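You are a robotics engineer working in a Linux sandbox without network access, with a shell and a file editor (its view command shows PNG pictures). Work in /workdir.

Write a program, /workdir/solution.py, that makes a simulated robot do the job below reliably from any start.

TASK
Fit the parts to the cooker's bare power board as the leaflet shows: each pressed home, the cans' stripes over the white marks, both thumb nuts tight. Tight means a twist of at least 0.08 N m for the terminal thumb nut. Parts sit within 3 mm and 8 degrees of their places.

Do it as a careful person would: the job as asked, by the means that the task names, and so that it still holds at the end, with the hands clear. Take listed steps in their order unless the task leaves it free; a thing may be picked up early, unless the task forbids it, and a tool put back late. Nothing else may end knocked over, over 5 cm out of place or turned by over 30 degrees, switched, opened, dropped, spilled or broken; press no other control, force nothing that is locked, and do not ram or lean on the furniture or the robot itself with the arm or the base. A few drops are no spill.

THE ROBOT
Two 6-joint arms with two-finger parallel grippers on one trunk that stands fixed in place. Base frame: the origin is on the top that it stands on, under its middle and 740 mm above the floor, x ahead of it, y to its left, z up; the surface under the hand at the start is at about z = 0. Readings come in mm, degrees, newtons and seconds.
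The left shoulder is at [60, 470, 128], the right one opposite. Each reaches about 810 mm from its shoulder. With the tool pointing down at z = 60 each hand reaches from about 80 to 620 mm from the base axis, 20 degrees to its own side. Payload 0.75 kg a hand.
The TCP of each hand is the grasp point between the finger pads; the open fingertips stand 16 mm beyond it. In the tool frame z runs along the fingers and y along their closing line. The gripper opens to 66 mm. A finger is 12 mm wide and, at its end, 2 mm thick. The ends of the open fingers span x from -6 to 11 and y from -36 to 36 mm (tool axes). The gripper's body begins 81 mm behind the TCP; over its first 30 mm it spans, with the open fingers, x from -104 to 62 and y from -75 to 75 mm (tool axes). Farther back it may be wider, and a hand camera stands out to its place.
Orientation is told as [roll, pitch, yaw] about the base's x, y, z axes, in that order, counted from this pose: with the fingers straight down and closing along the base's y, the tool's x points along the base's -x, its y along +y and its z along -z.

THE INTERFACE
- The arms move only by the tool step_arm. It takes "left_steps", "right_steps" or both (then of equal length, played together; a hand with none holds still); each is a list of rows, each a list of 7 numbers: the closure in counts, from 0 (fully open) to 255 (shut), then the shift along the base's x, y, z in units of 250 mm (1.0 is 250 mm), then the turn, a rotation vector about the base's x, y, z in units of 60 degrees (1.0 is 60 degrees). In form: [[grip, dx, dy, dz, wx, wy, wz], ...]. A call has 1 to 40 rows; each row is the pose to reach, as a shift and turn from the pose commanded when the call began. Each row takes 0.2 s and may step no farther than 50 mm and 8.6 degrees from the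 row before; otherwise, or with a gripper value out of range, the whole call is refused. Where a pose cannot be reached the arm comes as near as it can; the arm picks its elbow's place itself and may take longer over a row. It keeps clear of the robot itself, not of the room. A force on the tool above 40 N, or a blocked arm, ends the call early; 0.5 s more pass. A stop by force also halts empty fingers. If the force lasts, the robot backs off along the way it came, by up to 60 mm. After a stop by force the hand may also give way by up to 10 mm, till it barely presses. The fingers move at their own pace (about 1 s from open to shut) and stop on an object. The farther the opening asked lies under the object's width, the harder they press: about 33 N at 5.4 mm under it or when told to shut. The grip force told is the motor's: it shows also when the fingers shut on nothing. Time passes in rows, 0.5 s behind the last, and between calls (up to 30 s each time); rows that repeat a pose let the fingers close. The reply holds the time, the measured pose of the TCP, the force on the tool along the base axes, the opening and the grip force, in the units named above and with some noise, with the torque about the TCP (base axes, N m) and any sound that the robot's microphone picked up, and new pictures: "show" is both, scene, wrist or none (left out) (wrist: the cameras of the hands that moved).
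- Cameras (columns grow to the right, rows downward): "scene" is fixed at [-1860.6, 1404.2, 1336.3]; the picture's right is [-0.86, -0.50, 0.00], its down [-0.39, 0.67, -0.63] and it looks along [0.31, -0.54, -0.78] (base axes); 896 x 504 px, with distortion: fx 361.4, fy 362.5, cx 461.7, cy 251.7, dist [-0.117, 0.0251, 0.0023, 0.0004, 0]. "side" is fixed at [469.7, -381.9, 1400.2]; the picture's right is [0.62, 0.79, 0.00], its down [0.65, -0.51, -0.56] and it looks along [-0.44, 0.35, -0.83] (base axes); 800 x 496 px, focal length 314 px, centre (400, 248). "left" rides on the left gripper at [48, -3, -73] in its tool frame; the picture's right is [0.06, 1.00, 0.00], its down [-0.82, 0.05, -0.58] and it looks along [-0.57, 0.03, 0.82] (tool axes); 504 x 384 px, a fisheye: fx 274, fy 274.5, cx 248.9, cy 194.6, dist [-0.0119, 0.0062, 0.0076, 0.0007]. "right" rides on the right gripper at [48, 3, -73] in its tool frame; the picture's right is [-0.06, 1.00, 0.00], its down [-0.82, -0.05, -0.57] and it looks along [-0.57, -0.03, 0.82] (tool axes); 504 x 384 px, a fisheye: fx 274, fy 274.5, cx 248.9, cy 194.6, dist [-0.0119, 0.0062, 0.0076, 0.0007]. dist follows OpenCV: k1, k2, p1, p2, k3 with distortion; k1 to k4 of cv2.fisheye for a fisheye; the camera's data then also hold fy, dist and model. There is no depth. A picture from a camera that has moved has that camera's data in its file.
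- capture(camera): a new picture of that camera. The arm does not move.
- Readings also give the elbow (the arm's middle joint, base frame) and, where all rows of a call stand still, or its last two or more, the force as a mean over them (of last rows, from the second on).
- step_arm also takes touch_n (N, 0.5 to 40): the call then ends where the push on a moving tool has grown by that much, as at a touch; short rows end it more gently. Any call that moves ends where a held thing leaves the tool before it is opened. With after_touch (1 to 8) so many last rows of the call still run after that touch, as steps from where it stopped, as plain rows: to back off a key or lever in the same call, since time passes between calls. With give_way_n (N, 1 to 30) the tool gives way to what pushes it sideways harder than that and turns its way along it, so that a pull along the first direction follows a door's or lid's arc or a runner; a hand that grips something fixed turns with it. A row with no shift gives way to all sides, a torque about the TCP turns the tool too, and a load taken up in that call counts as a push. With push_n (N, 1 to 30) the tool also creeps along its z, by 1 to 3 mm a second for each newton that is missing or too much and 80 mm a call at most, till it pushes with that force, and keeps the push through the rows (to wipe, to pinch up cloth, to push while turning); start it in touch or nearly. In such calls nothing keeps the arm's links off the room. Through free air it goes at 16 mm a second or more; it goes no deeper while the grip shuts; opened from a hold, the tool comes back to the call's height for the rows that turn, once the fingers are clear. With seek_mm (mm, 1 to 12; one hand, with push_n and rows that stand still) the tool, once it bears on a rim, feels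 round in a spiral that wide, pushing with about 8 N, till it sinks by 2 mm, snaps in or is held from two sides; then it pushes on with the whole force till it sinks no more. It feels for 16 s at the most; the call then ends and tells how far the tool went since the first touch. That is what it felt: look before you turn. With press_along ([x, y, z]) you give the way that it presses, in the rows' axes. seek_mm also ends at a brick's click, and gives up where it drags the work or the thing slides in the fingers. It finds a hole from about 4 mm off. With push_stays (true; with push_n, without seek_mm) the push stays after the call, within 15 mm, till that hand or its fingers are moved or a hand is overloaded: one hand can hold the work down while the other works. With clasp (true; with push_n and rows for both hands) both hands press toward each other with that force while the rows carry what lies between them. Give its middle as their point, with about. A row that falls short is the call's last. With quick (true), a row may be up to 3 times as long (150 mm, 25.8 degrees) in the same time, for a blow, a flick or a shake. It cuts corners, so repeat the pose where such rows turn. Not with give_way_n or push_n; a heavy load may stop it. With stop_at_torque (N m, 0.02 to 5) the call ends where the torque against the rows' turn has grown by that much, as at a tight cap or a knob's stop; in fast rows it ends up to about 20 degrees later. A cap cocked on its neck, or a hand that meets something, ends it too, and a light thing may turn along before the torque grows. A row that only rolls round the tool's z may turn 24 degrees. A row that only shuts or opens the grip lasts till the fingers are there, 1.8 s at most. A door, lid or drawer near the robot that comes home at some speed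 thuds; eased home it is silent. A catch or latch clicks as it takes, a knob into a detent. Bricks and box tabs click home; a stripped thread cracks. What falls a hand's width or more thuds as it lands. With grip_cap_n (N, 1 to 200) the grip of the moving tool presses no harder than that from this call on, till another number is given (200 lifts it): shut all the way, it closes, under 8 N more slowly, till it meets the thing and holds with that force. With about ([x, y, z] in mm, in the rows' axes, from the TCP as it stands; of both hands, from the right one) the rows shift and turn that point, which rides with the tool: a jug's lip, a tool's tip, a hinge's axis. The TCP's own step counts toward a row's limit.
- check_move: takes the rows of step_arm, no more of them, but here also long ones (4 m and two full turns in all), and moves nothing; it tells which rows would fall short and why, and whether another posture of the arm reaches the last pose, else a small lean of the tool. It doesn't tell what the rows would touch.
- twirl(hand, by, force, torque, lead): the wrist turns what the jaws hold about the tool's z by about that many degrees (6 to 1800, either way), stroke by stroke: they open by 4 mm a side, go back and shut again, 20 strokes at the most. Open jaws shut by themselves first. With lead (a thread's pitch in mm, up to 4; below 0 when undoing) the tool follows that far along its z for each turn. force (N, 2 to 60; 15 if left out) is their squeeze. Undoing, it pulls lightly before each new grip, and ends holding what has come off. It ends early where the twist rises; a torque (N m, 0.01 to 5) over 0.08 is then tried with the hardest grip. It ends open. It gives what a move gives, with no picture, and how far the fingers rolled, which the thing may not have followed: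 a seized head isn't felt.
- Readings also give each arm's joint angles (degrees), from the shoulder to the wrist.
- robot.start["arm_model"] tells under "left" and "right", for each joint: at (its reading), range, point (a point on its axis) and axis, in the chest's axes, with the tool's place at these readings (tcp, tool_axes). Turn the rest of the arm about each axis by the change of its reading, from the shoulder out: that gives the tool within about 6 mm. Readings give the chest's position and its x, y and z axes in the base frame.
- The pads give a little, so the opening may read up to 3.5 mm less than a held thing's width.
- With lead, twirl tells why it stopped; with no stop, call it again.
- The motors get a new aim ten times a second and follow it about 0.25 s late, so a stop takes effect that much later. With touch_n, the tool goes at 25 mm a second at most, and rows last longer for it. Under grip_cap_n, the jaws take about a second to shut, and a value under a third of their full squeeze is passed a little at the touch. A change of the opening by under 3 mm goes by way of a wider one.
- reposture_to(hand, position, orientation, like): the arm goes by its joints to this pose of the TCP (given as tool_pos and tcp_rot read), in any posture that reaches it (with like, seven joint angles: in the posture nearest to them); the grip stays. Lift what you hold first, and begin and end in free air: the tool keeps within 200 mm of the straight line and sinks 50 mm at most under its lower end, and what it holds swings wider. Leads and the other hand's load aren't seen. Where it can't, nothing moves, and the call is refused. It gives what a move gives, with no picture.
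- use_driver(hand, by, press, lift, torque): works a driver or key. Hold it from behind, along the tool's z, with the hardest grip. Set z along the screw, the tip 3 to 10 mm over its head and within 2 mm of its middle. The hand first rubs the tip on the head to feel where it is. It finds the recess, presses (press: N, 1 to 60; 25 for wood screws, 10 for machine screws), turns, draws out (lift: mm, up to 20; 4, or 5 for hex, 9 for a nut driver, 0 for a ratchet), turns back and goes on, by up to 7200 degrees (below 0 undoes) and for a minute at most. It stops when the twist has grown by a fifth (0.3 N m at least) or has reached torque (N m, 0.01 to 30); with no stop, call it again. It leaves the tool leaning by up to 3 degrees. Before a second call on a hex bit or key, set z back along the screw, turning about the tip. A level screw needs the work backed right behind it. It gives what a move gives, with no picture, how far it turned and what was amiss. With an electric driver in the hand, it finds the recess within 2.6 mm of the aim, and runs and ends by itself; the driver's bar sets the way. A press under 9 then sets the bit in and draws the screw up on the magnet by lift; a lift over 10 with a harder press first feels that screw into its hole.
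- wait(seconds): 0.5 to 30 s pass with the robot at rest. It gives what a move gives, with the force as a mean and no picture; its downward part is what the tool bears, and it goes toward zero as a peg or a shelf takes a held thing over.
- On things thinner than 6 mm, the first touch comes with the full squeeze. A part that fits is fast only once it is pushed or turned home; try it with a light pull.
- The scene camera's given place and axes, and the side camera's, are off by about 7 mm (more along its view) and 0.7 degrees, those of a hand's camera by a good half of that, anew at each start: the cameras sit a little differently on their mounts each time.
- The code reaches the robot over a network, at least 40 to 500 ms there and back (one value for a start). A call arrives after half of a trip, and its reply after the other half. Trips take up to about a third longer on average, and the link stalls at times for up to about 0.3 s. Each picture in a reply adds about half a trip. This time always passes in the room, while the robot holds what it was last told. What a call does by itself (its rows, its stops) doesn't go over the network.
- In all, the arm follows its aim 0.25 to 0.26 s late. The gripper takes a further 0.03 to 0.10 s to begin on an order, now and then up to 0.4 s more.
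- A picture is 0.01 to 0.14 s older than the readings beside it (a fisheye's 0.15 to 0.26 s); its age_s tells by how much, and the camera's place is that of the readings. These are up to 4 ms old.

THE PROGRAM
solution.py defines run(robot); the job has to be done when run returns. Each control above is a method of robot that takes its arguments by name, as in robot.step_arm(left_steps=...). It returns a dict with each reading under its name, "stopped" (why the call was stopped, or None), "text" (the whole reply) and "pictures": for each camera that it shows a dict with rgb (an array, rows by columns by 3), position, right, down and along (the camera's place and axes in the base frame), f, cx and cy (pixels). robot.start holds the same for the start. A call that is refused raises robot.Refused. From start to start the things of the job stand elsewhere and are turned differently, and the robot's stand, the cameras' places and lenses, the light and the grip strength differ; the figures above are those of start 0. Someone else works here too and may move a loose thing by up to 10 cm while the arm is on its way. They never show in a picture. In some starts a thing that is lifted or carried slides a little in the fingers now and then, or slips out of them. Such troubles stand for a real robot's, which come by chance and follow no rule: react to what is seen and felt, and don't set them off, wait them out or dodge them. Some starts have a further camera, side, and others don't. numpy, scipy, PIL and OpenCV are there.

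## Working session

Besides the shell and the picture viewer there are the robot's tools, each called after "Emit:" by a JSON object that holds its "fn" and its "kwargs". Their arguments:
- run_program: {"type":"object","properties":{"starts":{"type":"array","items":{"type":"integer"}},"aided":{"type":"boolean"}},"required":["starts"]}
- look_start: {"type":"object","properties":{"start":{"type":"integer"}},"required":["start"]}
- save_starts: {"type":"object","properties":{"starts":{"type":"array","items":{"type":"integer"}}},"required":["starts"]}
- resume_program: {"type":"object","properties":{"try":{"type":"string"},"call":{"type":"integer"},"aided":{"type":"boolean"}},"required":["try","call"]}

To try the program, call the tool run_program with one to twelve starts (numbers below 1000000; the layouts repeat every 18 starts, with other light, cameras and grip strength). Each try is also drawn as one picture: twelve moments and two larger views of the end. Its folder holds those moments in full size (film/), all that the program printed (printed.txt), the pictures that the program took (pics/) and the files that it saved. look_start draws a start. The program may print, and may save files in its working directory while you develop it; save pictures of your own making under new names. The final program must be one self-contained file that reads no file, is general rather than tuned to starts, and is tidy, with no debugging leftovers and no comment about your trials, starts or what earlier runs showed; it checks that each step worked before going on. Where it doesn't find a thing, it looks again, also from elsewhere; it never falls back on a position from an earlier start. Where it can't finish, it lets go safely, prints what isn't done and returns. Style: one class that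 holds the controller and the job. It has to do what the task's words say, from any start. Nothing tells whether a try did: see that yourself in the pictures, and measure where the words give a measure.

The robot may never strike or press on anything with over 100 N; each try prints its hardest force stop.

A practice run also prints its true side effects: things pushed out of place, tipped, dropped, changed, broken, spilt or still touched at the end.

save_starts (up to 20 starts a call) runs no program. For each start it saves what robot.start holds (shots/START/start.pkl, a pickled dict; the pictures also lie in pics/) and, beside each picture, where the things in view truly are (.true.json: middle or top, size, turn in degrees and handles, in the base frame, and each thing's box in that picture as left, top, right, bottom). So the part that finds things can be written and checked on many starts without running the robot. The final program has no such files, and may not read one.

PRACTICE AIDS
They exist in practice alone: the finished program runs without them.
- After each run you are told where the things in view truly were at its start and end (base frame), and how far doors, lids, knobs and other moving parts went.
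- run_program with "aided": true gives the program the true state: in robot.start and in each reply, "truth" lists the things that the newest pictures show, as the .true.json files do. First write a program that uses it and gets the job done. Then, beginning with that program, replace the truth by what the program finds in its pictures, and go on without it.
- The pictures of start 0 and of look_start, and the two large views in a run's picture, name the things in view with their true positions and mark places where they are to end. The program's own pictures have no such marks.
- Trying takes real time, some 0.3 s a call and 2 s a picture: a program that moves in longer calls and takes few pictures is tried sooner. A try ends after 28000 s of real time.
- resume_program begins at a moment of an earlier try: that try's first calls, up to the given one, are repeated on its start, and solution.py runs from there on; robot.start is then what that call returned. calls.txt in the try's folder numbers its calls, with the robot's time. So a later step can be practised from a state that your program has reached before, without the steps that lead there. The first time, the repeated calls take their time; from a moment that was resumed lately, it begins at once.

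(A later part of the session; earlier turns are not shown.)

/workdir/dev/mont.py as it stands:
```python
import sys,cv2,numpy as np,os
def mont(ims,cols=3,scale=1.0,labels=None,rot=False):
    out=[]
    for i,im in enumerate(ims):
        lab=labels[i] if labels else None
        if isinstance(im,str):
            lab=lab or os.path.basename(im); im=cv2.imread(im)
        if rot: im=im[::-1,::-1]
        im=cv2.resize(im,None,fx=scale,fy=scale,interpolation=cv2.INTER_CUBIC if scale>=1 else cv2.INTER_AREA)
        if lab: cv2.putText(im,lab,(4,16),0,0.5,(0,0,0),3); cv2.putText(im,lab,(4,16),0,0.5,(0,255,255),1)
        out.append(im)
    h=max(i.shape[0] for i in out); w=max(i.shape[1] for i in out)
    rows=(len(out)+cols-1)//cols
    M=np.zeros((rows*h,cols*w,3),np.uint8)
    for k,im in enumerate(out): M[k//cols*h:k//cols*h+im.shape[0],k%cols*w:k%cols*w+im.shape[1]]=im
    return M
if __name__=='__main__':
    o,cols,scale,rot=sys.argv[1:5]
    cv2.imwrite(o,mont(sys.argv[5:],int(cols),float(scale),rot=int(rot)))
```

```bash
cd /workdir; ls; ls src dev runs; wc -l src/*.py
```

```text
dev
pics
runs
shots
solution.py
src
start0
dev:
__pycache__
build.py
crops.py
dbg.py
e1.py
e2.py
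fitk.py
full.py
ld.py
m1.py
mont.py
mos.py
plot.py
sfm.py
t_cal.py
t_cal2.py
t_cal3.py
xk.py
xv.py

runs:
002_start0
003_start0
003_start8
003_start9
004_start6
004_start8
004_start9
005_start12
005_start4
006_start0
006_start4
006_start9
007_start12
007_start4
007_start8
008_start0
008_start5
008_start9
009_start0
009_start12
009_start9

src:
00_head.py
10_geometry.py
20_kit.py
25_hand.py
30_board.py
50_control.py
   15 src/00_head.py
  176 src/10_geometry.py
   32 src/20_kit.py
   91 src/25_hand.py
  109 src/30_board.py
  293 src/50_control.py
  716 total
```

```bash
cd /workdir; cat src/00_head.py src/10_geometry.py src/20_kit.py src/25_hand.py
```

```text
"""Fits the parts to the cooker's power board, in the order of the leaflet.

Lengths are in mm and angles in degrees; a pose is a 4 x 4 matrix.  The board's
frame has x along the board's long side, y towards the heat sink and z = 0 on
the bench.  A part's frame has its origin under the middle of its body and is
parallel to the board's frame once the part is fitted.
"""
from itertools import product
from types import SimpleNamespace as Record

import cv2
import numpy as np
from scipy import ndimage
from scipy.spatial.transform import Rotation

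# ------------------------------------------------------------------ geometry

X, Y, Z = range(3)
EYE = np.eye(3)
DOWN = np.diag([-1.0, 1.0, -1.0])


def turn(axis, degrees):
    """Rotation matrices about a coordinate axis."""
    angle = np.radians(degrees)
    i, j = (axis + 1) % 3, (axis + 2) % 3
    R = np.zeros(np.shape(angle) + (3, 3))
    R[..., axis, axis] = 1
    R[..., i, i] = R[..., j, j] = np.cos(angle)
    R[..., j, i] = np.sin(angle)
    R[..., i, j] = -R[..., j, i]
    return R


def spin(vector):
    """Rotation matrices of rotation vectors."""
    return Rotation.from_rotvec(vector, degrees=True).as_matrix()


def spin_vector(R):
    return Rotation.from_matrix(R).as_rotvec(degrees=True)


def pose(R=EYE, p=(0, 0, 0)):
    T = np.zeros(np.broadcast_shapes(np.shape(R)[:-2], np.shape(p)[:-1]) + (4, 4))
    T[..., :3, :3], T[..., :3, 3], T[..., 3, 3] = R, p, 1
    return T


def shift(x=0.0, y=0.0, z=0.0):
    return pose(EYE, np.stack(np.broadcast_arrays(x, y, z), -1))


def inverse(T):
    R = T[..., :3, :3].swapaxes(-1, -2)
    return pose(R, -(R @ T[..., :3, 3:])[..., 0])


def apply(T, points):
    """Points (n x 3) as seen from the frame that the poses T are given in."""
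    return np.asarray(points) @ T[..., :3, :3].swapaxes(-1, -2) + T[..., None, :3, 3]


def norm(vectors):
    return np.linalg.norm(vectors, axis=-1)


def unit(vectors):
    return vectors / (norm(vectors)[..., None] + 1e-12)


def bearing(vectors):
    return np.degrees(np.arctan2(vectors[..., Y], vectors[..., X]))


def wrap(degrees):
    return (degrees + 180) % 360 - 180


# ---------------------------------------------------------------- kinematics

UPPER_ARM, FOREARM, HAND = np.array([59.55, 0, 300]), 300.0, 199.7
WRIST_TO_TOOL = turn(Y, 90)
JOINT_MIN = np.array([-170, -99, 7, -170, -100, -169])
JOINT_MAX = np.array([170, 65, 172, 170, 121, 169])


def links(arm, q):
    """Poses of the six links, each at its joint, and of the tool."""
    q = np.moveaxis(q * arm.sense, -1, 0)
    waist = turn(Z, q[0])
    upper = waist @ turn(Y, q[1])
    fore = upper @ turn(Y, q[2] - 90)
    rolled = fore @ turn(X, q[3])
    bent = rolled @ turn(Y, q[4])
    hand = bent @ turn(X, q[5])
    elbow = arm.shoulder + upper @ UPPER_ARM
    wrist = elbow + fore[..., X] * FOREARM
    return [pose(waist, arm.shoulder), pose(upper, arm.shoulder), pose(fore, elbow),
            pose(rolled, wrist), pose(bent, wrist), pose(hand, wrist),
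            pose(hand @ WRIST_TO_TOOL, wrist + hand[..., X] * HAND)]


def forward(arm, q):
    return links(arm, q)[-1]


def backward(arm, T, flipped=False):
    """Joint angles for tool poses, the elbow up; NaN where the arm is too short."""
    wrist = T[..., :3, 3] - T[..., :3, Z] * HAND - arm.shoulder
    upper, span = norm(UPPER_ARM), norm(wrist)
    span = np.where((span > 100) & (span < upper + FOREARM - 12), span, np.nan)
    rise = np.degrees(np.arcsin(wrist[..., Z] / span))
    lift = np.degrees(np.arccos((upper ** 2 + span ** 2 - FOREARM ** 2) / (2 * upper * span)))
    dip = np.degrees(np.arccos((FOREARM ** 2 + span ** 2 - upper ** 2) / (2 * FOREARM * span))) - rise
    q0 = bearing(wrist)
    q1 = 90 - rise - lift - np.degrees(np.arctan2(UPPER_ARM[X], UPPER_ARM[Z]))
    M = (turn(Z, q0) @ turn(Y, dip)).swapaxes(-1, -2) @ T[..., :3, :3] @ WRIST_TO_TOOL.T
    s = np.where(flipped, -1, 1)
    q3 = np.degrees(np.arctan2(s * M[..., 1, 0], -s * M[..., 2, 0]))
    q4 = s * np.degrees(np.arccos(np.clip(M[..., 0, 0], -1, 1)))
    q5 = np.degrees(np.arctan2(s * M[..., 0, 1], s * M[..., 0, 2]))
    return np.stack([q0, q1, dip + 90 - q1, q3, q4, q5], -1) * arm.sense


def within_limits(q, margin=0):
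    return ((q > JOINT_MIN + margin) & (q < JOINT_MAX - margin)).all(-1)


def jacobian(arm, q, point):
    """Motion of a point of the hand (mm; rows 0 to 2) and its turn for a degree of each joint."""
    frames = links(arm, q)[:6]
    axes = np.array([T[:3, axis] for T, axis in zip(frames, (Z, Y, Y, X, Y, X))]) * arm.sense[:, None]
    levers = point - np.array([T[:3, 3] for T in frames])
    return np.vstack([np.radians(np.cross(axes, levers)).T, axes.T])


def weight_torques(arm, q):
    """Rough torques (N m) of the arm's own weight about its joints."""
    frames = links(arm, q)
    masses = ((1, 0.79, UPPER_ARM * 0.7), (2, 0.74, (186, 0, 0)), (4, 0.12, (47, 0, 0)), (5, 0.85, (105, 0, 18)))
    torques = np.zeros(np.shape(q))
    for link, mass, centre in masses:
        centre = apply(frames[link], [centre])[..., 0, :]
        for joint, axis in enumerate((Z, Y, Y, X, Y, X)[:link + 1]):
            a, lever = frames[joint][..., :3, axis], centre - frames[joint][..., :3, 3]
            torques[..., joint] += 0.00981 * mass * (a[..., Y] * lever[..., X] - a[..., X] * lever[..., Y])
    return torques * arm.sense


# -------------------------------------------------------------------- lenses

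def distortion(lens, angle):
    k, a = lens.dist, angle * angle
    return 1 + a * (k[0] + a * (k[1] + a * (k[2] + a * k[3])))


def to_pixels(lens, points):
    """Pixels of points that are given in a fisheye camera's frame."""
    radius = np.hypot(points[..., X], points[..., Y]) + 1e-9
    angle = np.arctan2(radius, points[..., Z])
    return points[..., :2] * (angle * distortion(lens, angle) / radius)[..., None] * lens.focal + lens.centre


def to_rays(lens, pixels):
    plane = (np.asarray(pixels) - lens.centre) / lens.focal
    angle = radius = norm(plane) + 1e-9
    for _ in range(5):
        angle = radius / distortion(lens, angle)
    return np.concatenate([plane * (np.sin(angle) / radius)[..., None], np.cos(angle)[..., None]], -1)


def project(view, points):
    return to_pixels(view.lens, (points - view.pose[:3, 3]) @ view.pose[:3, :3])


def on_level(view, pixels, z):
    """Where the rays of pixels meet the level z."""
    rays = to_rays(view.lens, pixels) @ view.pose[:3, :3].T
    return view.pose[:3, 3] + rays * (z - view.pose[Z, 3]) / np.minimum(rays[..., Z:], -0.05)


def sample(image, pixels):
    """An image's values at pixels of any shape, interpolated; zero outside."""
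    flat = pixels.reshape(-1, 2).astype(np.float32)
    count = len(flat)
    flat = np.concatenate([flat, np.zeros((512 - count % 512, 2), np.float32)]).reshape(-1, 512, 2)
    values = cv2.remap(image, flat, None, cv2.INTER_LINEAR)
    return values.reshape((-1,) + image.shape[2:])[:count].reshape(pixels.shape[:-1] + image.shape[2:])


# ------------------------------------------------------------------- the kit

PLANK_Z, FOAM_Z, BOARD_Z = 12.0, 21.0, 42.0
PIN = 7.0
POSTS, POST_Z, STUD_Z = [(85, 10), (85, -44)], 56.0, 64.0
FUSE_CLIPS = [(-86, -51), (-60, -51)]


def row(*xs, y=0.0):
    return [(x, y) for x in xs]


def kind_of(name, size, places, pins=(), shape='box'):
    return Record(name=name, size=np.array(size, float), places=places, pins=list(pins), shape=shape)


KINDS = {kind.name: kind for kind in (
    kind_of('rectifier', (30, 5, 22), [(48, 29.2)], row(-12, -4, 4, 12)),
    kind_of('transistor', (16, 5, 22), [(8, 29.2)], row(-5.4, 0, 5.4)),
    kind_of('heat sink', (76, 30, 24), [(30, 47)], row(-30, 22, y=5)),
    kind_of('varistor', (16, 5.4, 18), [(-28, -52)], row(-3.75, 3.75)),
    kind_of('transformer', (19, 16, 17), [(6, -14)], row(-6, 6, y=-5) + row(-6, 6, y=5)),
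    kind_of('buzzer', (14, 14, 10), [(43, -12)], row(-3.8, 3.8), 'round'),
    kind_of('blue can', (12.5, 12.5, 20), [(8, -50), (41, -50)], row(-2.5, 2.5), 'round'),
    kind_of('brown can', (16, 16, 25), [(-32, -20)], row(-3.75, 3.75), 'round'),
    kind_of('yellow box', (31, 13, 22), [(-78, -18)], row(-13.5, 13.5)),
    kind_of('blue box', (36, 14, 25), [(-45, 14)], row(-15, 15)),
    kind_of('black box', (36, 17, 27), [(-45, 50)], row(-15, 15)),
    kind_of('choke', (14, 30, 34), [(-87, 32)], [(0, -9), (0, 9)]),
)}


# ------------------------------------------------- the hand and its obstacles

# Cross-sections of a finger in the tool's frame: z, x from and to, and y from and to, counted from its pad.
FINGER = np.array([(16, -1.5, 8.5, 0, 1.5), (11, -4, 10, 0, 4), (5, -7, 11.5, 0.5, 7.5), (-2, -10.5, 13, 1, 11),
                   (-10, -14, 16, 2, 15), (-20, -18, 19, 3, 20), (-32, -22, 23, 4, 24), (-45, -27, 30, 5, 26),
                   (-58, -25, 25, 5, 26), (-75, -24, 24, 3, 28)])
PAD = np.array([3.5, 0, 12.5])
# The hand's body as boxes, each from its lowest to its highest corner.
HAND_BODY = [((-40, -75, -115), (35, 75, -76)), ((-104, -30, -125), (62, 30, -81)),
             ((32, -18, -85), (62, 18, -66)), ((-35, -35, -230), (35, 35, -125))]
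FAR = 30.0


def box_points(low, high, spacing):
    """Points all over the surface of a box."""
    axes = [np.linspace(a, b, int(np.ceil((b - a) / spacing)) + 1) for a, b in zip(low, high)]
    points = np.array(list(product(*axes)))
    return points[((points == low) | (points == high)).any(1)]


BODY_POINTS = np.vstack([box_points(low, high, 26) for low, high in HAND_BODY])


def finger_points(opening):
    """Points on the fingers, by finger and cross-section."""
    return np.array([[[(x, side * (opening / 2 + y), z) for x in np.linspace(x0, x1, 4) for y in ys]
                      for z, x0, x1, *ys in FINGER] for side in (-1, 1)])


def hand_shape(opening, load=()):
    """Points on the hand and on what it holds, with the room that each point needs."""
    points = np.vstack([BODY_POINTS, finger_points(opening).reshape(-1, 3), np.reshape(load, (-1, 3))])
    return Record(points=points, room=np.clip(-points[:, Z] / 20, 0, 4))


def free_pixels(view, opening):
    """Which pixels of a hand's picture are not hidden by its own fingers."""
    free = np.zeros(view.rgb.shape[:2], np.uint8)
    cv2.circle(free, view.lens.centre.astype(int).tolist(), 292, 1, -1)
    for finger in to_pixels(view.lens, apply(inverse(view.mount), finger_points(opening))):
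        for pair in zip(finger, finger[1:]):
            cv2.fillConvexPoly(free, cv2.convexHull(np.vstack(pair).round().astype(np.int32)), 0)
    return cv2.erode(free, np.ones((7, 7)), borderValue=0) > 0


def block(frame, low, high):
    """An obstacle: a box between two corners in a frame."""
    corners = apply(frame, list(product(*zip(low, high))))
    return Record(into=inverse(frame @ pose(EYE, np.add(low, high) / 2)), half=np.subtract(high, low) / 2,
                  low=corners.min(0), high=corners.max(0))


def box_distance(offsets, half):
    outside = abs(offsets) - half
    return norm(np.maximum(outside, 0)) + np.minimum(outside.max(-1), 0)


def distances(points, blocks):
    """From each point to the nearest obstacle, up to FAR; negative inside one."""
    flat = points.reshape(-1, 3)
    order = np.argsort(flat[:, Z])
    x, y, z = flat[order].T.copy()
    nearest = np.full(len(flat), FAR)
    for b in blocks:
        end = np.searchsorted(z, b.high[Z] + FAR)
        near = order[:end][(x[:end] > b.low[X] - FAR) & (x[:end] < b.high[X] + FAR)
                           & (y[:end] > b.low[Y] - FAR) & (y[:end] < b.high[Y] + FAR)]
        nearest[near] = np.minimum(nearest[near], box_distance(apply(b.into, flat[near]), b.half))
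    return nearest.reshape(points.shape[:-1])


def clearance(tools, shape, blocks):
    """The room that the hand has at each of some tool poses."""
    return (distances(apply(tools, shape.points), blocks) - shape.room).min(-1)


def plank_blocks(plank):
    blocks = [block(plank, (-300, -145, -20), (300, 135, PLANK_Z))]
    blocks += [block(plank, (x - 61, -110, 0), (x + 61, 110, FOAM_Z)) for x in (-207.5, 207.5)]
    blocks += [block(plank, (x - 10, -123, 0), (x + 10, -115, 32)) for x in (20, 70)]
    return blocks + [block(plank, (x - 3, -126, 0), (x + 3, -114, 26)) for x in (-63, -37)]


def board_blocks(board):
    blocks = [block(board, (-118, -83, 0), (118, 83, 18)), block(board, (-105, -70, 0), (105, 70, BOARD_Z))]
    blocks += [block(board, (x - 5, y - 7, 0), (x + 5, y + 7, 45)) for x in (-106, 106) for y in (-63, 63)]
    blocks += [block(board, (x - 6, y - 6, 0), (x + 6, y + 6, POST_Z)) for x, y in POSTS]
    blocks += [block(board, (x - 2, y - 2, 0), (x + 2, y + 2, STUD_Z)) for x, y in POSTS]
    return blocks + [block(board, (x - 3, y - 5, 0), (x + 3, y + 5, 56)) for x, y in FUSE_CLIPS]
```

```bash
cd /workdir; cat src/30_board.py src/50_control.py
```

```text
# --------------------------------------------------------- finding the board

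PRINT_HALF, PRINT_GRID = np.array([110, 75]), 0.5
LANDMARKS = np.array([(x + dx, y + dy, BOARD_Z) for kind in KINDS.values() if kind.pins
                      for x, y in kind.places for dx, dy in (kind.pins[0], kind.pins[-1])])


def blur(image, sigma):
    return cv2.GaussianBlur(np.float32(image), (0, 0), sigma)


def grid(half, step, z=0.0):
    """Points of a level rectangle around the origin; its rows run along x."""
    x, y = np.meshgrid(*(np.arange(-h, h + step / 2, step) for h in half))
    return np.stack([x, y, np.full(x.shape, z)], -1)


def board_print():
    """The dark outlines and holes that are printed on the bare board."""
    points = grid(PRINT_HALF, PRINT_GRID)[..., :2]
    ink = np.zeros(points.shape[:2])
    for kind in KINDS.values():
        for place in kind.places * bool(kind.pins):
            offset, half = points - place, kind.size[:2] / 2 + 0.85
            line = norm(offset) - half[X] if kind.shape == 'round' else (abs(offset) - half).max(-1)
            ink += np.exp(-line ** 2 / 0.5) * ('can' not in kind.name or abs(bearing(offset)) < 130)
            ink += sum(2 * np.exp(-norm(offset - pin) ** 2 / 0.8) for pin in kind.pins)
    return blur(ink, 1)


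PRINT = board_print()


def ink_seen(view, points):
    """How much darker than their surroundings points look, and whether they are in sight."""
    green = view.rgb[..., 1]
    ink = np.clip(1 - green / (cv2.medianBlur(green, 11) + 1.0), 0, 0.3)
    seen = sample(np.float32(np.dstack([ink * view.free, view.free])), project(view, points))
    return seen[..., 0], seen[..., 1]


def board_guesses(view, board, reach, swing):
    """Poses within reach and swing of the given one at which the board's print may lie."""
    def strokes(image):
        image = blur(image, 1) - blur(image, 3)
        return image / np.sqrt(blur(image ** 2, 8) + 0.1 * np.mean(image ** 2) + 1e-9)

    plan, _ = ink_seen(view, apply(board, grid(PRINT_HALF + reach, 2 * PRINT_GRID, BOARD_Z)))
    plan, wanted = strokes(blur(plan, 1)), strokes(blur(PRINT, 2)[::2, ::2])
    middle, guesses = PRINT_HALF + reach, []
    for yaw, scale in product(np.arange(-swing, swing + 1, 2.0), (0.88, 0.92, 0.96, 1, 1.04, 1.08, 1.13)):
        warped = cv2.warpAffine(plan, cv2.getRotationMatrix2D(middle.tolist(), yaw, scale), plan.shape[::-1])
        _, score, _, corner = cv2.minMaxLoc(cv2.matchTemplate(warped, wanted, cv2.TM_CCORR))
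        T = board @ pose(turn(Z, yaw)) @ shift(*(np.array(corner) - reach) / scale, BOARD_Z)
        T[:3, 3] += (T[:3, 3] - view.pose[:3, 3]) * (scale - 1)
        guesses.append((score, T @ shift(z=-BOARD_Z)))
    return [T for _, T in sorted(guesses, key=lambda guess: -guess[0])[:3]]


def match_print(view, board, reach):
    """The landmarks whose surroundings are found within reach of their place, and their pixels."""
    plan, seen = ink_seen(view, apply(board, grid(PRINT_HALF + reach, PRINT_GRID, BOARD_Z)))
    plan, margin, size = blur(plan, 1), int(reach / PRINT_GRID), 45
    marks, spots = [], []
    for mark in LANDMARKS:
        col, line = np.round((mark[:2] + PRINT_HALF) / PRINT_GRID).astype(int) - size // 2
        window = np.s_[line:line + size + 2 * margin, col:col + size + 2 * margin]
        if seen[window][margin:-margin, margin:-margin].mean() < 0.9:
            continue
        fit = cv2.matchTemplate(plan[window], PRINT[line:line + size, col:col + size], cv2.TM_CCOEFF_NORMED)
        _, best, _, (c, r) = cv2.minMaxLoc(fit)
        if best > 0.35 and 0 < min(c, r) and max(c, r) < 2 * margin:
            peak = [c + summit(*fit[r, c - 1:c + 2]) - margin, r + summit(*fit[r - 1:r + 2, c]) - margin, 0]
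            marks.append(mark)
            spots.append(mark + np.array(peak) * PRINT_GRID)
    return np.reshape(marks, (-1, 3)), project(view, apply(board, np.reshape(spots, (-1, 3))))


def summit(before, at, after):
    """Offset of the top of a parabola through three values."""
    return (after - before) / (2 * np.maximum(2 * at - before - after, 1e-9))


def find_landmarks(view, board, reaches):
    """The landmarks in a picture that agree on one pose of the board, and their pixels."""
    for reach in reaches:
        marks, pixels = match_print(view, board, reach)
        if len(marks) < 6:
            break

        def misfit(x):
            return np.r_[(project(view, apply(board @ pose(spin(x[3:]), x[:3]), marks)) - pixels).ravel(), x / 30]
        x = least_squares(misfit, np.zeros(6), 8, 0.5)
        board = board @ pose(spin(x[3:]), x[:3])
        agree = norm(project(view, apply(board, marks)) - pixels) < 0.6
        marks, pixels = marks[agree], pixels[agree]
    return marks, pixels, board


def least_squares(misfit, x, rounds, soft=2.0):
    """Gauss-Newton steps, in which misfits beyond soft count for less."""
    for _ in range(rounds):
        r = misfit(x)
        J = np.array([misfit(x + step) - r for step in np.eye(len(x)) * 0.01]).T / 0.01
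        weighted = J.T / np.sqrt(1 + (r / soft) ** 2)
        x = x - np.linalg.solve(weighted @ J, weighted @ r)
    return x


# ------------------------------------------------------------------- the job

ERROR_SPREAD = np.r_[[2.0] * 6, [4.0] * 3, [0.3] * 3, 0.03, 0.03, 0.15, 0.15]
DROOP = np.array([0, 0.18, 0.1, 0.5, 0.5, 0])
FRICTION = np.array([0.1, 0.9, 0.35, 0.15, 0.15, 0.25])


def true_joints(arm, q, errors):
    """Where the joints are when they read q: offsets, and sag under the arm's weight."""
    return q + errors[:6] + weight_torques(arm, q) * np.r_[0, errors[12:], 0]


def camera_mount(arm, errors):
    return pose(spin(errors[9:12]) @ arm.mount[:3, :3], arm.mount[:3, 3] + errors[6:9])


class BoardFitter:
    """Controls the two arms and fits the parts with them."""

    def __init__(self, robot):
        self.robot = robot
        self.reply = robot.start
        self.arms = [self.new_arm('left', 1), self.new_arm('right', -1)]
        self.board = self.plank = self.leaflet = None
        self.parts = []
        self.sightings = []

    def new_arm(self, name, side):
        picture = self.reply['pictures'][name]
        chest = np.round(self.reply['chest position'])
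        arm = Record(name=name, side=side, sense=np.array([-side, 1, 1, -side, 1, -side]),
                     shoulder=chest + (60, side * 470, 0), errors=np.zeros(16), aim=None, grip=0, held=None,
                     lens=Record(focal=np.array([picture['f'], picture['fy']]), dist=picture['dist'],
                                 centre=np.array([picture['cx'], picture['cy']])))
        axes = np.array([picture['right'], picture['down'], picture['along']]).T
        arm.mount = pose(spin(spin_vector(self.read_pose(arm)[:3, :3].T @ axes)), (48, -3 * side, -73))
        return arm

    def other(self, arm):
        return self.arms[arm is self.arms[0]]

    # ---- readings

    def read(self, arm, name):
        return np.array(self.reply[f'{arm.name}_{name}'], float)

    def read_joints(self, arm):
        return np.delete(self.read(arm, 'joint angles'), 2)

    def read_pose(self, arm):
        R = Rotation.from_euler('xyz', self.read(arm, 'tcp_rot'), degrees=True).as_matrix()
        return pose(R @ DOWN, self.read(arm, 'tool_pos'))

    def fine_joints(self, arm):
        """The joints' readings, with their rounding undone by the reading of the tool's pose."""
        q, read = self.read_joints(arm), self.read_pose(arm)
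        T = forward(arm, q)
        J = jacobian(arm, q, T[:3, 3])
        miss = np.r_[read[:3, 3] - T[:3, 3], spin_vector(read[:3, :3] @ T[:3, :3].T)]
        weight = np.array([0.15, 0.15, 0.15, 1, 1, 1])
        return q + np.linalg.solve(J.T * weight @ J + np.eye(6), J.T * weight @ miss)

    def joints(self, arm):
        return true_joints(arm, self.fine_joints(arm), arm.errors)

    def tool(self, arm):
        return forward(arm, self.joints(arm))

    # ---- motion

    def call(self, control, **arguments):
        self.reply = getattr(self.robot, control)(**arguments)
        return self.reply

    def to_reading(self, arm, q):
        return 2 * q - true_joints(arm, q, arm.errors)

    def resync(self, arm, aim=None):
        """Commands a posture outright, after which the commanded pose is known again."""
        arm.aim = self.fine_joints(arm) if aim is None else aim
        T = forward(arm, arm.aim)
        angles = Rotation.from_matrix(T[:3, :3] @ DOWN).as_euler('xyz', degrees=True)
        self.call('reposture_to', hand=arm.name, position=T[:3, 3].tolist(), orientation=angles.tolist(),
                  like=np.insert(arm.aim, 2, 0).tolist())

    def play(self, arm, aims, pace=45, show='none', **options):
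        """Commands postures in turn, at pace mm a row.  Tells whether the arm went all the way."""
        path = [arm.aim]
        for aim in aims:
            trial = forward(arm, np.linspace(path[-1], aim, 9))
            stride = norm(np.diff(trial[:, :3, 3], axis=0)).max() / pace
            swing = norm(spin_vector(trial[1:, :3, :3] @ trial[:-1, :3, :3].swapaxes(1, 2))).max() / 8
            path += list(np.linspace(path[-1], aim, int(8 * max(stride, swing)) + 2)[1:])
        for first in range(1, len(path), 20):
            piece = np.array(path[first:first + 20])
            start, poses = forward(arm, arm.aim), forward(arm, piece)
            rows = np.c_[np.full(len(piece), arm.grip), (poses[:, :3, 3] - start[:3, 3]) / 250,
                         spin_vector(poses[:, :3, :3] @ start[:3, :3].T) / 60]
            self.call('step_arm', **{f'{arm.name}_steps': rows.tolist()},
                      show=show if first + 20 >= len(path) else 'none', **options)
            arm.aim = piece[-1]
            if self.reply['stopped'] or 'out of reach' in self.reply['text']:
                arm.aim = self.fine_joints(arm)
                return False
        return True

    def rest_aim(self, arm, q):
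        """The command under which the arm rests at the true posture q, with no friction at work."""
        return self.to_reading(arm, q) - DROOP * weight_torques(arm, q)

    def move(self, arm, path, rest=True, **options):
        """Follows true postures, leading each joint by its friction."""
        path = np.vstack([self.joints(arm), path])
        aims = list(self.rest_aim(arm, path[1:]) + FRICTION * np.clip(np.diff(path, axis=0) / 0.15, -1, 1))
        return self.play(arm, aims + [aims[-1], aims[-1], self.rest_aim(arm, path[-1])] * rest, **options)

    def settle(self, arm, q, tolerance=0.5, rounds=6):
        """Works the joints through their friction until the fingertips rest where q has them."""
        leads = np.array([-FRICTION, FRICTION])
        for _ in range(rounds):
            miss = q - self.joints(arm)
            error = jacobian(arm, q, apply(forward(arm, q), [(0, 0, 25)])[0]) @ miss
            self.log('miss', miss, error)
            if norm(error * (1, 1, 0.4, 0.5, 0.5, 0.5)) < tolerance:
                return True
            way, active = (miss > 0).astype(int), abs(miss) > 0.03
            rest = self.rest_aim(arm, q)
            push = rest + np.where(active, leads[way, range(6)], leads.mean(0))
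            self.play(arm, [push, push, push, rest + leads.mean(0)])
            leads[way, range(6)] += active * np.clip(q - self.joints(arm), -0.4, 0.4)
        return False

    def set_opening(self, arm, opening, **options):
        arm.grip = int(np.clip(round(255 * (1 - opening / 66)), 0, 255))
        self.play(arm, [arm.aim], **options)
        return float(self.read(arm, 'opening'))

    def obstacles(self, arm, ignore=None):
        """What the arm's hand has to keep clear of."""
        base = np.eye(4)
        blocks = [block(base, (-500, -900, -99), (900, 900, 0)), block(base, (-50, -50, 0), (50, 50, 45)),
                  block(base, (-25, -25, 0), (25, 25, 900))]
        blocks += [block(base, a.shoulder + (-200, -100, -150), a.shoulder + (100, 100, -108)) for a in self.arms]
        blocks += [block(base, a.shoulder + (-70, -70, -150), a.shoulder + (70, 70, 40)) for a in self.arms]
        blocks.append(block(self.tool(self.other(arm)), (-104, -75, -230), (62, 75, 16)))
        if self.board is None:
            return blocks + [block(base, (0, -420, 0), (520, 420, 90)), block(base, (480, -900, 0), (900, 900, 900))]
        plank = self.board if self.plank is None else self.plank
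        leaflet = plank @ shift(y=185) if self.leaflet is None else self.leaflet
        width = 310 if self.leaflet is None else 215
        blocks += plank_blocks(plank) + board_blocks(self.board)
        blocks += [block(leaflet @ pose(turn(X, 55), (0, 0, 12)), (-width, 0, -120), (width, 320, 0)),
                   block(plank, (-900, 380, 0), (900, 600, 900))]
        if self.plank is None:
            blocks.append(block(plank, (-420, -220, 0), (420, 220, 65)))
        return blocks + [block(part.pose, part.kind.low, part.kind.high) for part in self.parts
                         if part is not ignore and part is not arm.held and part.pose is not None]

    def shape(self, arm, opening=None):
        part = arm.held
        load = apply(part.in_hand, box_points(part.kind.low, part.kind.high, 10)) if part else ()
        return hand_shape(self.read(arm, 'opening') if opening is None else opening, load)

    def postures(self, arm, tools):
        """Joint angles for tool poses, the forearm rolled as little as can be; NaN if out of reach."""
        q, other = backward(arm, tools), backward(arm, tools, True)
        flip = within_limits(other) & (~within_limits(q) | (abs(q[..., 3]) > 110))
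        q = np.where(flip[..., None], other, q)
        return np.where(within_limits(q)[..., None], q, np.nan)

    def travel(self, arm, q, **options):
        """Goes to a posture through free air, over whatever is in the way."""
        start, shape, blocks = self.joints(arm), self.shape(arm), self.obstacles(arm)
        ends = forward(arm, np.array([start, q]))
        room_at_ends, ways = clearance(ends, shape, blocks), []
        for lifts in ((0, 0), (4, 4), (10, 4), (4, 10), (10, 10), (18, 18), (30, 30), (45, 45)):
            corners = [start, start - np.eye(6)[1] * lifts[0], q - np.eye(6)[1] * lifts[1], q]
            tools = forward(arm, np.vstack([np.linspace(a, b, 1 + int(abs((b - a) / (2, 2, 2, 4, 4, 8)).max()))
                                            for a, b in zip(corners, corners[1:])]))
            gone = norm(tools[:, None, :3, 3] - ends[:, :3, 3])
            wanted = np.minimum(20, (room_at_ends - 2 + gone / 5).min(1))
            ways.append(((clearance(tools, shape, blocks) - wanted).min(), corners[1:] if any(lifts) else [q]))
            if ways[-1][0] > 0:
                break
        return self.move(arm, max(ways, key=lambda way: way[0])[1], **options)

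    def park(self, arm):
        q = backward(arm, pose(turn(Z, arm.side * 25) @ DOWN, arm.shoulder + (270, arm.side * 125, 90)))
        if abs(q - self.joints(arm)).max() > 5:
            self.travel(arm, q)

    def slide(self, arm, tool, **options):
        """Moves the tool in a straight line."""
        return self.move(arm, self.line(arm, self.joints(arm), tool), **options)

    def line(self, arm, q, tool):
        """Postures along a straight line from the posture q to a tool pose, as far as the arm reaches."""
        start = forward(arm, q)
        way, swing = tool[:3, 3] - start[:3, 3], spin_vector(tool[:3, :3] @ start[:3, :3].T)
        shares = np.linspace(0, 1, 2 + int(norm(way) / 15))[:, None]
        path = backward(arm, pose(spin(swing * shares) @ start[:3, :3], start[:3, 3] + way * shares), q[4] < 0)
        count = np.cumprod(within_limits(path[1:], -4) & (abs(np.diff(path, axis=0)).max(1) < 30)).sum()
        return path[1:1 + count] if count else q[None]

    # ---- seeing

    def viewpoints(self, arm, R, target, distance, ahead=15, aside=0):
        """Tool poses, turned as R, from which the camera has a target so many degrees off the fingers' line."""
        ray = (turn(Y, -ahead) @ turn(X, aside))[:, Z]
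        return pose(R, target - R @ (ray * distance + arm.mount[:3, 3]))

    def look_from(self, arm, tools, room=12):
        """Takes a picture from the first of some tool poses that the arm can take."""
        q = self.postures(arm, tools)
        good = within_limits(q) & (q[:, 2] > 25) & (clearance(tools, self.shape(arm), self.obstacles(arm)) > room)
        if good.any() and self.travel(arm, q[good.argmax()], show='wrist'):
            return self.view(arm)
        return None

    def calibrate(self, arm):
        """Looks at the board from many sides, to learn where it and the arm truly are."""
        self.park(self.other(arm))
        for x, y in ((260, 0), (200, 60), (320, -60), (320, 60), (200, -60), (260, 140), (260, -140), (380, 0)):
            spot = np.array([x, y, BOARD_Z]) if self.board is None else apply(self.board, [(-y, x - 260, BOARD_Z)])[0]
            view = self.look_from(arm, self.viewpoints(arm, turn(X, -arm.side * np.arange(10, 50, 10)) @ DOWN, spot, 220))
            if view and self.sight_board(view):
                break
        else:
            raise RuntimeError('the board was not found')
        for roll, pitch, lean in ((30, -10, 15), (0, 0, -10), (-70, -10, 20), (-125, -20, -5), (-40, -35, -20),
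                                  (40, -35, 25), (130, -15, -10), (80, 12, -25), (20, 5, 25), (-50, 5, -25), (-110, 0, 0)):
            spot = apply(self.board, [(-15 * arm.side, -5, BOARD_Z)])[0]
            R = (turn(Z, bearing(spot - arm.shoulder)) @ turn(Y, pitch - np.arange(0, 30, 5))
                 @ turn(X, lean * arm.side) @ turn(Z, roll * arm.side) @ DOWN)
            view = self.look_from(arm, np.vstack([self.viewpoints(arm, R, spot, d) for d in (150, 170, 190, 220)]), 25)
            if view:
                self.sight_board(view)
        if sum(s.arm is arm for s in self.sightings) < 7:
            raise RuntimeError(f'the {arm.name} camera does not make out the board')

    def view(self, arm):
        """The picture that the arm's camera shows now."""
        if arm.name not in self.reply['pictures']:
            self.play(arm, [arm.aim], show='wrist')
        view = Record(arm=arm, rgb=self.reply['pictures'][arm.name]['rgb'], lens=arm.lens, q=self.fine_joints(arm),
                      mount=camera_mount(arm, arm.errors))
        view.pose = self.tool(arm) @ view.mount
        view.free = free_pixels(view, self.read(arm, 'opening'))
        return view

    def sight_board(self, view):
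        """Finds the board's marks in a picture and improves the calibration by them."""
        if self.board is None:
            ahead = on_level(view, view.lens.centre * (1, 0.55), BOARD_Z) * (1, 1, 0)
            guesses = board_guesses(view, pose(turn(Z, -90), ahead), 110, 30)
        elif sum(s.arm is view.arm for s in self.sightings) < 4:
            guesses = board_guesses(view, self.board, 70, 14)
        else:
            guesses = [self.board]
        marks, pixels, board = max((find_landmarks(view, T, (5, 3, 1.5)) for T in guesses), key=lambda m: len(m[0]))
        if len(marks) < (10 if len(guesses) > 1 else 7):
            return False
        if self.board is None:
            self.board = board
        self.sightings.append(Record(arm=view.arm, q=view.q, marks=marks, pixels=pixels))
        self.adjust()
        return True

    def adjust(self):
        """Fits the board's pose and both arms' errors to all sightings of the marks."""
        groups = []
        for arm in self.arms:
            own = [s for s in self.sightings if s.arm is arm]
            groups.append(own and Record(
                q=np.array([s.q for s in own]), index=np.repeat(range(len(own)), [len(s.marks) for s in own]),
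                marks=np.vstack([s.marks for s in own]), pixels=np.vstack([s.pixels for s in own])))

        def misfit(x):
            board, errors = pose(turn(Z, x[3]), x[:3]), x[4:].reshape(2, -1)
            terms = [x[:4] / (1e3, 1e3, 0.5, 1e3), (errors / ERROR_SPREAD).ravel()]
            for arm, group, error in zip(self.arms, groups, errors):
                if group:
                    cameras = forward(arm, true_joints(arm, group.q, error)) @ camera_mount(arm, error)
                    points = apply((inverse(cameras) @ board)[group.index], group.marks[:, None])[:, 0]
                    terms.append((to_pixels(arm.lens, points) - group.pixels).ravel() / 0.5)
            return np.concatenate(terms)

        x = np.r_[self.board[:3, 3], bearing(self.board[:, X]), self.arms[0].errors, self.arms[1].errors]
        x = least_squares(misfit, x, 4)
        self.board = pose(turn(Z, x[3]), x[:3])
        self.arms[0].errors, self.arms[1].errors = x[4:].reshape(2, -1)
        return np.sqrt(np.mean(misfit(x)[len(x):] ** 2)) * 0.5
```

```bash
cd /workdir; cat dev/dbg.py dev/ld.py dev/build.py dev/e2.py
```

```text
import pickle, time, sys, os, traceback
np.set_printoptions(suppress=True, linewidth=220, precision=2)
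cv2.setNumThreads(1)


class Dbg(BoardFitter):
    def __init__(self, robot):
        self.f = open('log.txt', 'w'); self.pk = open('log.pkl', 'wb'); self.n = 0; self.nv = 0; self.tag = ''
        self.t0 = time.time()
        super().__init__(robot)
        self.dump('start', robot.start)

    def dump(self, kind, x):
        pickle.dump((kind, self.tag, x), self.pk); self.pk.flush()

    def log(self, *a):
        print(*a, file=self.f); self.f.flush()

    def call(self, control, **k):
        o = super().call(control, **k); self.n += 1
        h = k.get('hand') or ('right' if 'right_steps' in k else 'left' if 'left_steps' in k else self.__dict__.get('lasth', 'left')); self.lasth = h
        extra = [l for l in o['text'].split('\n') if not l.startswith(('left_', 'right_', 'chest', 'clock', 'left joints', 'right joints', 'stops so far', 'truth'))]
        opts = {a: (np.round(b, 2) if not isinstance(b, str) else b) for a, b in k.items() if a not in ('left_steps', 'right_steps', 'hand', 'show', 'like', 'position', 'orientation')}
        who = '/'.join(f.name for f in traceback.extract_stack()[-5:-1] if f.name not in ('run', 'play', 'call', 'send', 'main'))
        self.log('  #%d %.0fs %s %s' % (self.n, o['clock'], h[0], who), o[h + '_tool_pos'], o[h + '_tcp_rot'], 'F', o[h + '_wrist_force'], 'op', o[h + '_opening'], o[h + '_grip_force'], ' '.join(f'{a}={b}' for a, b in opts.items()), ' | '.join(extra))
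        self.dump('call', (control, k, {a: b for a, b in o.items() if a != 'pictures'}))
        return o

    def play(self, arm, aims, *a, **k):
        q0, a0 = self.fine_joints(arm), arm.aim
        ok = super().play(arm, aims, *a, **k)
        self.dump('play', Record(h=arm.name, q0=q0, a0=a0, aims=np.array(aims), q=self.fine_joints(arm), ok=ok, t=self.reply['clock'], F=self.read(arm, 'wrist_force')))
        return ok

    def view(self, arm, *a, **k):
        v = super().view(arm, *a, **k); v.id = self.nv; self.nv += 1
        v.tools = [self.tool(a) for a in self.arms]; v.openings = [float(self.read(a, 'opening')) for a in self.arms]; v.board = self.board
        v.truth = self.reply.get('truth')
        d = dict(v.__dict__); d['arm'] = Record(**{a: b for a, b in arm.__dict__.items() if a in ('name', 'side', 'errors', 'mount', 'shoulder', 'sense', 'lens')})
        d['free'] = np.packbits(d['free'] > 0)
        self.dump('view', d); self.log('  view', v.id, arm.name, self.tag)
        return v
import os; os.environ['OPENBLAS_NUM_THREADS']='1'
import sys; sys.path.insert(0,'/workdir/dev')
from full import *
import pickle,time,glob
from mont import mont
np.set_printoptions(suppress=True,linewidth=200,precision=2)
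def load(run,kinds=None):
    f=open(glob.glob(f'/workdir/runs/{run}/log.pkl')[0],'rb'); out=[]
    while 1:
        try: k,t,x=pickle.load(f)
        except Exception: break
        if kinds and k not in kinds: continue
        if k=='view':
            x=Record(**x); x.tag=t; x.free=np.unpackbits(x.free).reshape(384,504)
        out.append((k,t,x))
    return out
def views(run,tag=None): return [x for k,t,x in load(run,['view']) if tag is None or t.startswith(tag)]
def bgr(v): return np.ascontiguousarray(v.rgb[...,::-1])
ARM={h:Record(name=h,side=s,shoulder=np.array([60,470.*s,128]),sense=np.array([-s,1,1,-s,1,-s])) for h,s in(('left',1),('right',-1))}
import glob,sys
src=''.join(open(f).read() for f in sorted(glob.glob('/workdir/src/[0-9]*.py')))
open('/workdir/dev/full.py','w').write(src)
if len(sys.argv)>1:
    if sys.argv[1]!='final': src+='\n\n'+''.join(open(f'/workdir/dev/{n}.py').read()+'\n' for n in ['dbg']+sys.argv[1:])
    open('/workdir/solution.py','w').write(src)
class E(Dbg):
    def hand(self):
        A, B = self.arms; self.calibrate(B); self.calibrate(A); self.log(self.adjust(), A.errors, B.errors)
        self.tag = 'hand'
        p = np.array([290, -70, 190.]); yaw = bearing(p - A.shoulder); d = turn(Z, yaw)[:, 0]
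        q = backward(A, pose(turn(Z, yaw) @ turn(Y, -80) @ DOWN, p), True); self.log(q)
        self.travel(A, q)
        self.travel(B, backward(B, pose(turn(Z, yaw) @ turn(Y, 40) @ DOWN, p + 10 * d + [0, 0, 130])))
        for r in (-90, -45, 0, 45, 90, 160):
            q[5] = r; self.play(A, [q] * 2); self.view(B)
    def contact(self, name, home, tries):
        a = self.arms[int(home[0] > 0)]; self.calibrate(a); self.log(self.adjust(), a.errors); self.tag = 'x'; B = self.plank = self.board; K = KINDS[name]
        G = pose(DOWN, (0, 0, K.size[2] - 8)) @ pose(EYE, -PAD); P = np.array([*K.places[0], 42])
        T = B @ shift(*home, 21) @ G
        if not within_limits(backward(a, np.array([T, B @ shift(*P) @ G])), 10).all(): G = pose(turn(Z, 180)) @ G
        T = B @ shift(*home, 21) @ G
        self.travel(a, backward(a, shift(z=40) @ T), show='wrist'); self.view(a); self.set_opening(a, 20)
        self.slide(a, T, pace=15); self.settle(a, backward(a, T))
        self.set_opening(a, 0); self.view(a); G = inverse(B @ shift(*home, 21)) @ self.tool(a); self.log('G', G[:3, 3]); G[1, 3] = 0
        self.slide(a, shift(z=15) @ T, pace=5); self.slide(a, shift(z=70) @ T, show='wrist'); self.view(a)
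        for d in tries:
            p = P + [*d, 0] if len(d) == 2 else np.array(d, float)
            T = B @ shift(*p) @ G; self.log('TRY', d)
            self.travel(a, backward(a, shift(z=80 - p[2]) @ T)); self.slide(a, shift(z=11) @ T, pace=15); q = backward(a, shift(z=10) @ T); self.settle(a, q, .4)
            for d in (4, 9, 14, 20, 28):
                dq = backward(a, shift(z=10 - d) @ T) - q
                ok = self.play(a, [self.rest_aim(a, q + dq) + FRICTION * np.clip(dq / .15, -1, 1)] * 3, pace=4, show='wrist' if d == 28 else 'none')
                Q = inverse(B @ shift(*(P if p[2] > 30 else p))) @ self.tool(a) @ inverse(G)
                self.log('DEPTH', d, Q[:3, 3], spin_vector(Q[:3, :3]), self.read(a, 'wrist_force'), self.fine_joints(a) - a.aim)
                if not ok: break
            self.view(a); self.log('TRUTH', [(apply(inverse(B), [t['centre']])[0], t['centre'], t['yaw'], t['tilt']) for t in self.reply['truth'] if name in t['name'] or 'holder' in t['name']])
            self.slide(a, shift(z=15) @ T, pace=5); self.slide(a, shift(z=80 - p[2]) @ T)
            if self.read(a, 'opening') < 1: break
        self.view(a)
    def main(self):
        for a in self.arms: self.resync(a)
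        self.tag = 'cal'; s = int(os.getcwd().split('start')[-1])
        if s == 9: self.hand()
        if s == 0: self.contact('transistor', (235, -85), [(205, -60, 21), (0, -3), (0, -2), (0, -1.3), (0, -.7), (0, 0)])
        if s == 12: self.contact('rectifier', (175, 25), [(3, 0), (2, 0), (1.3, 0), (.7, 0), (0, 0)])
def run(robot): E(robot).main()
```

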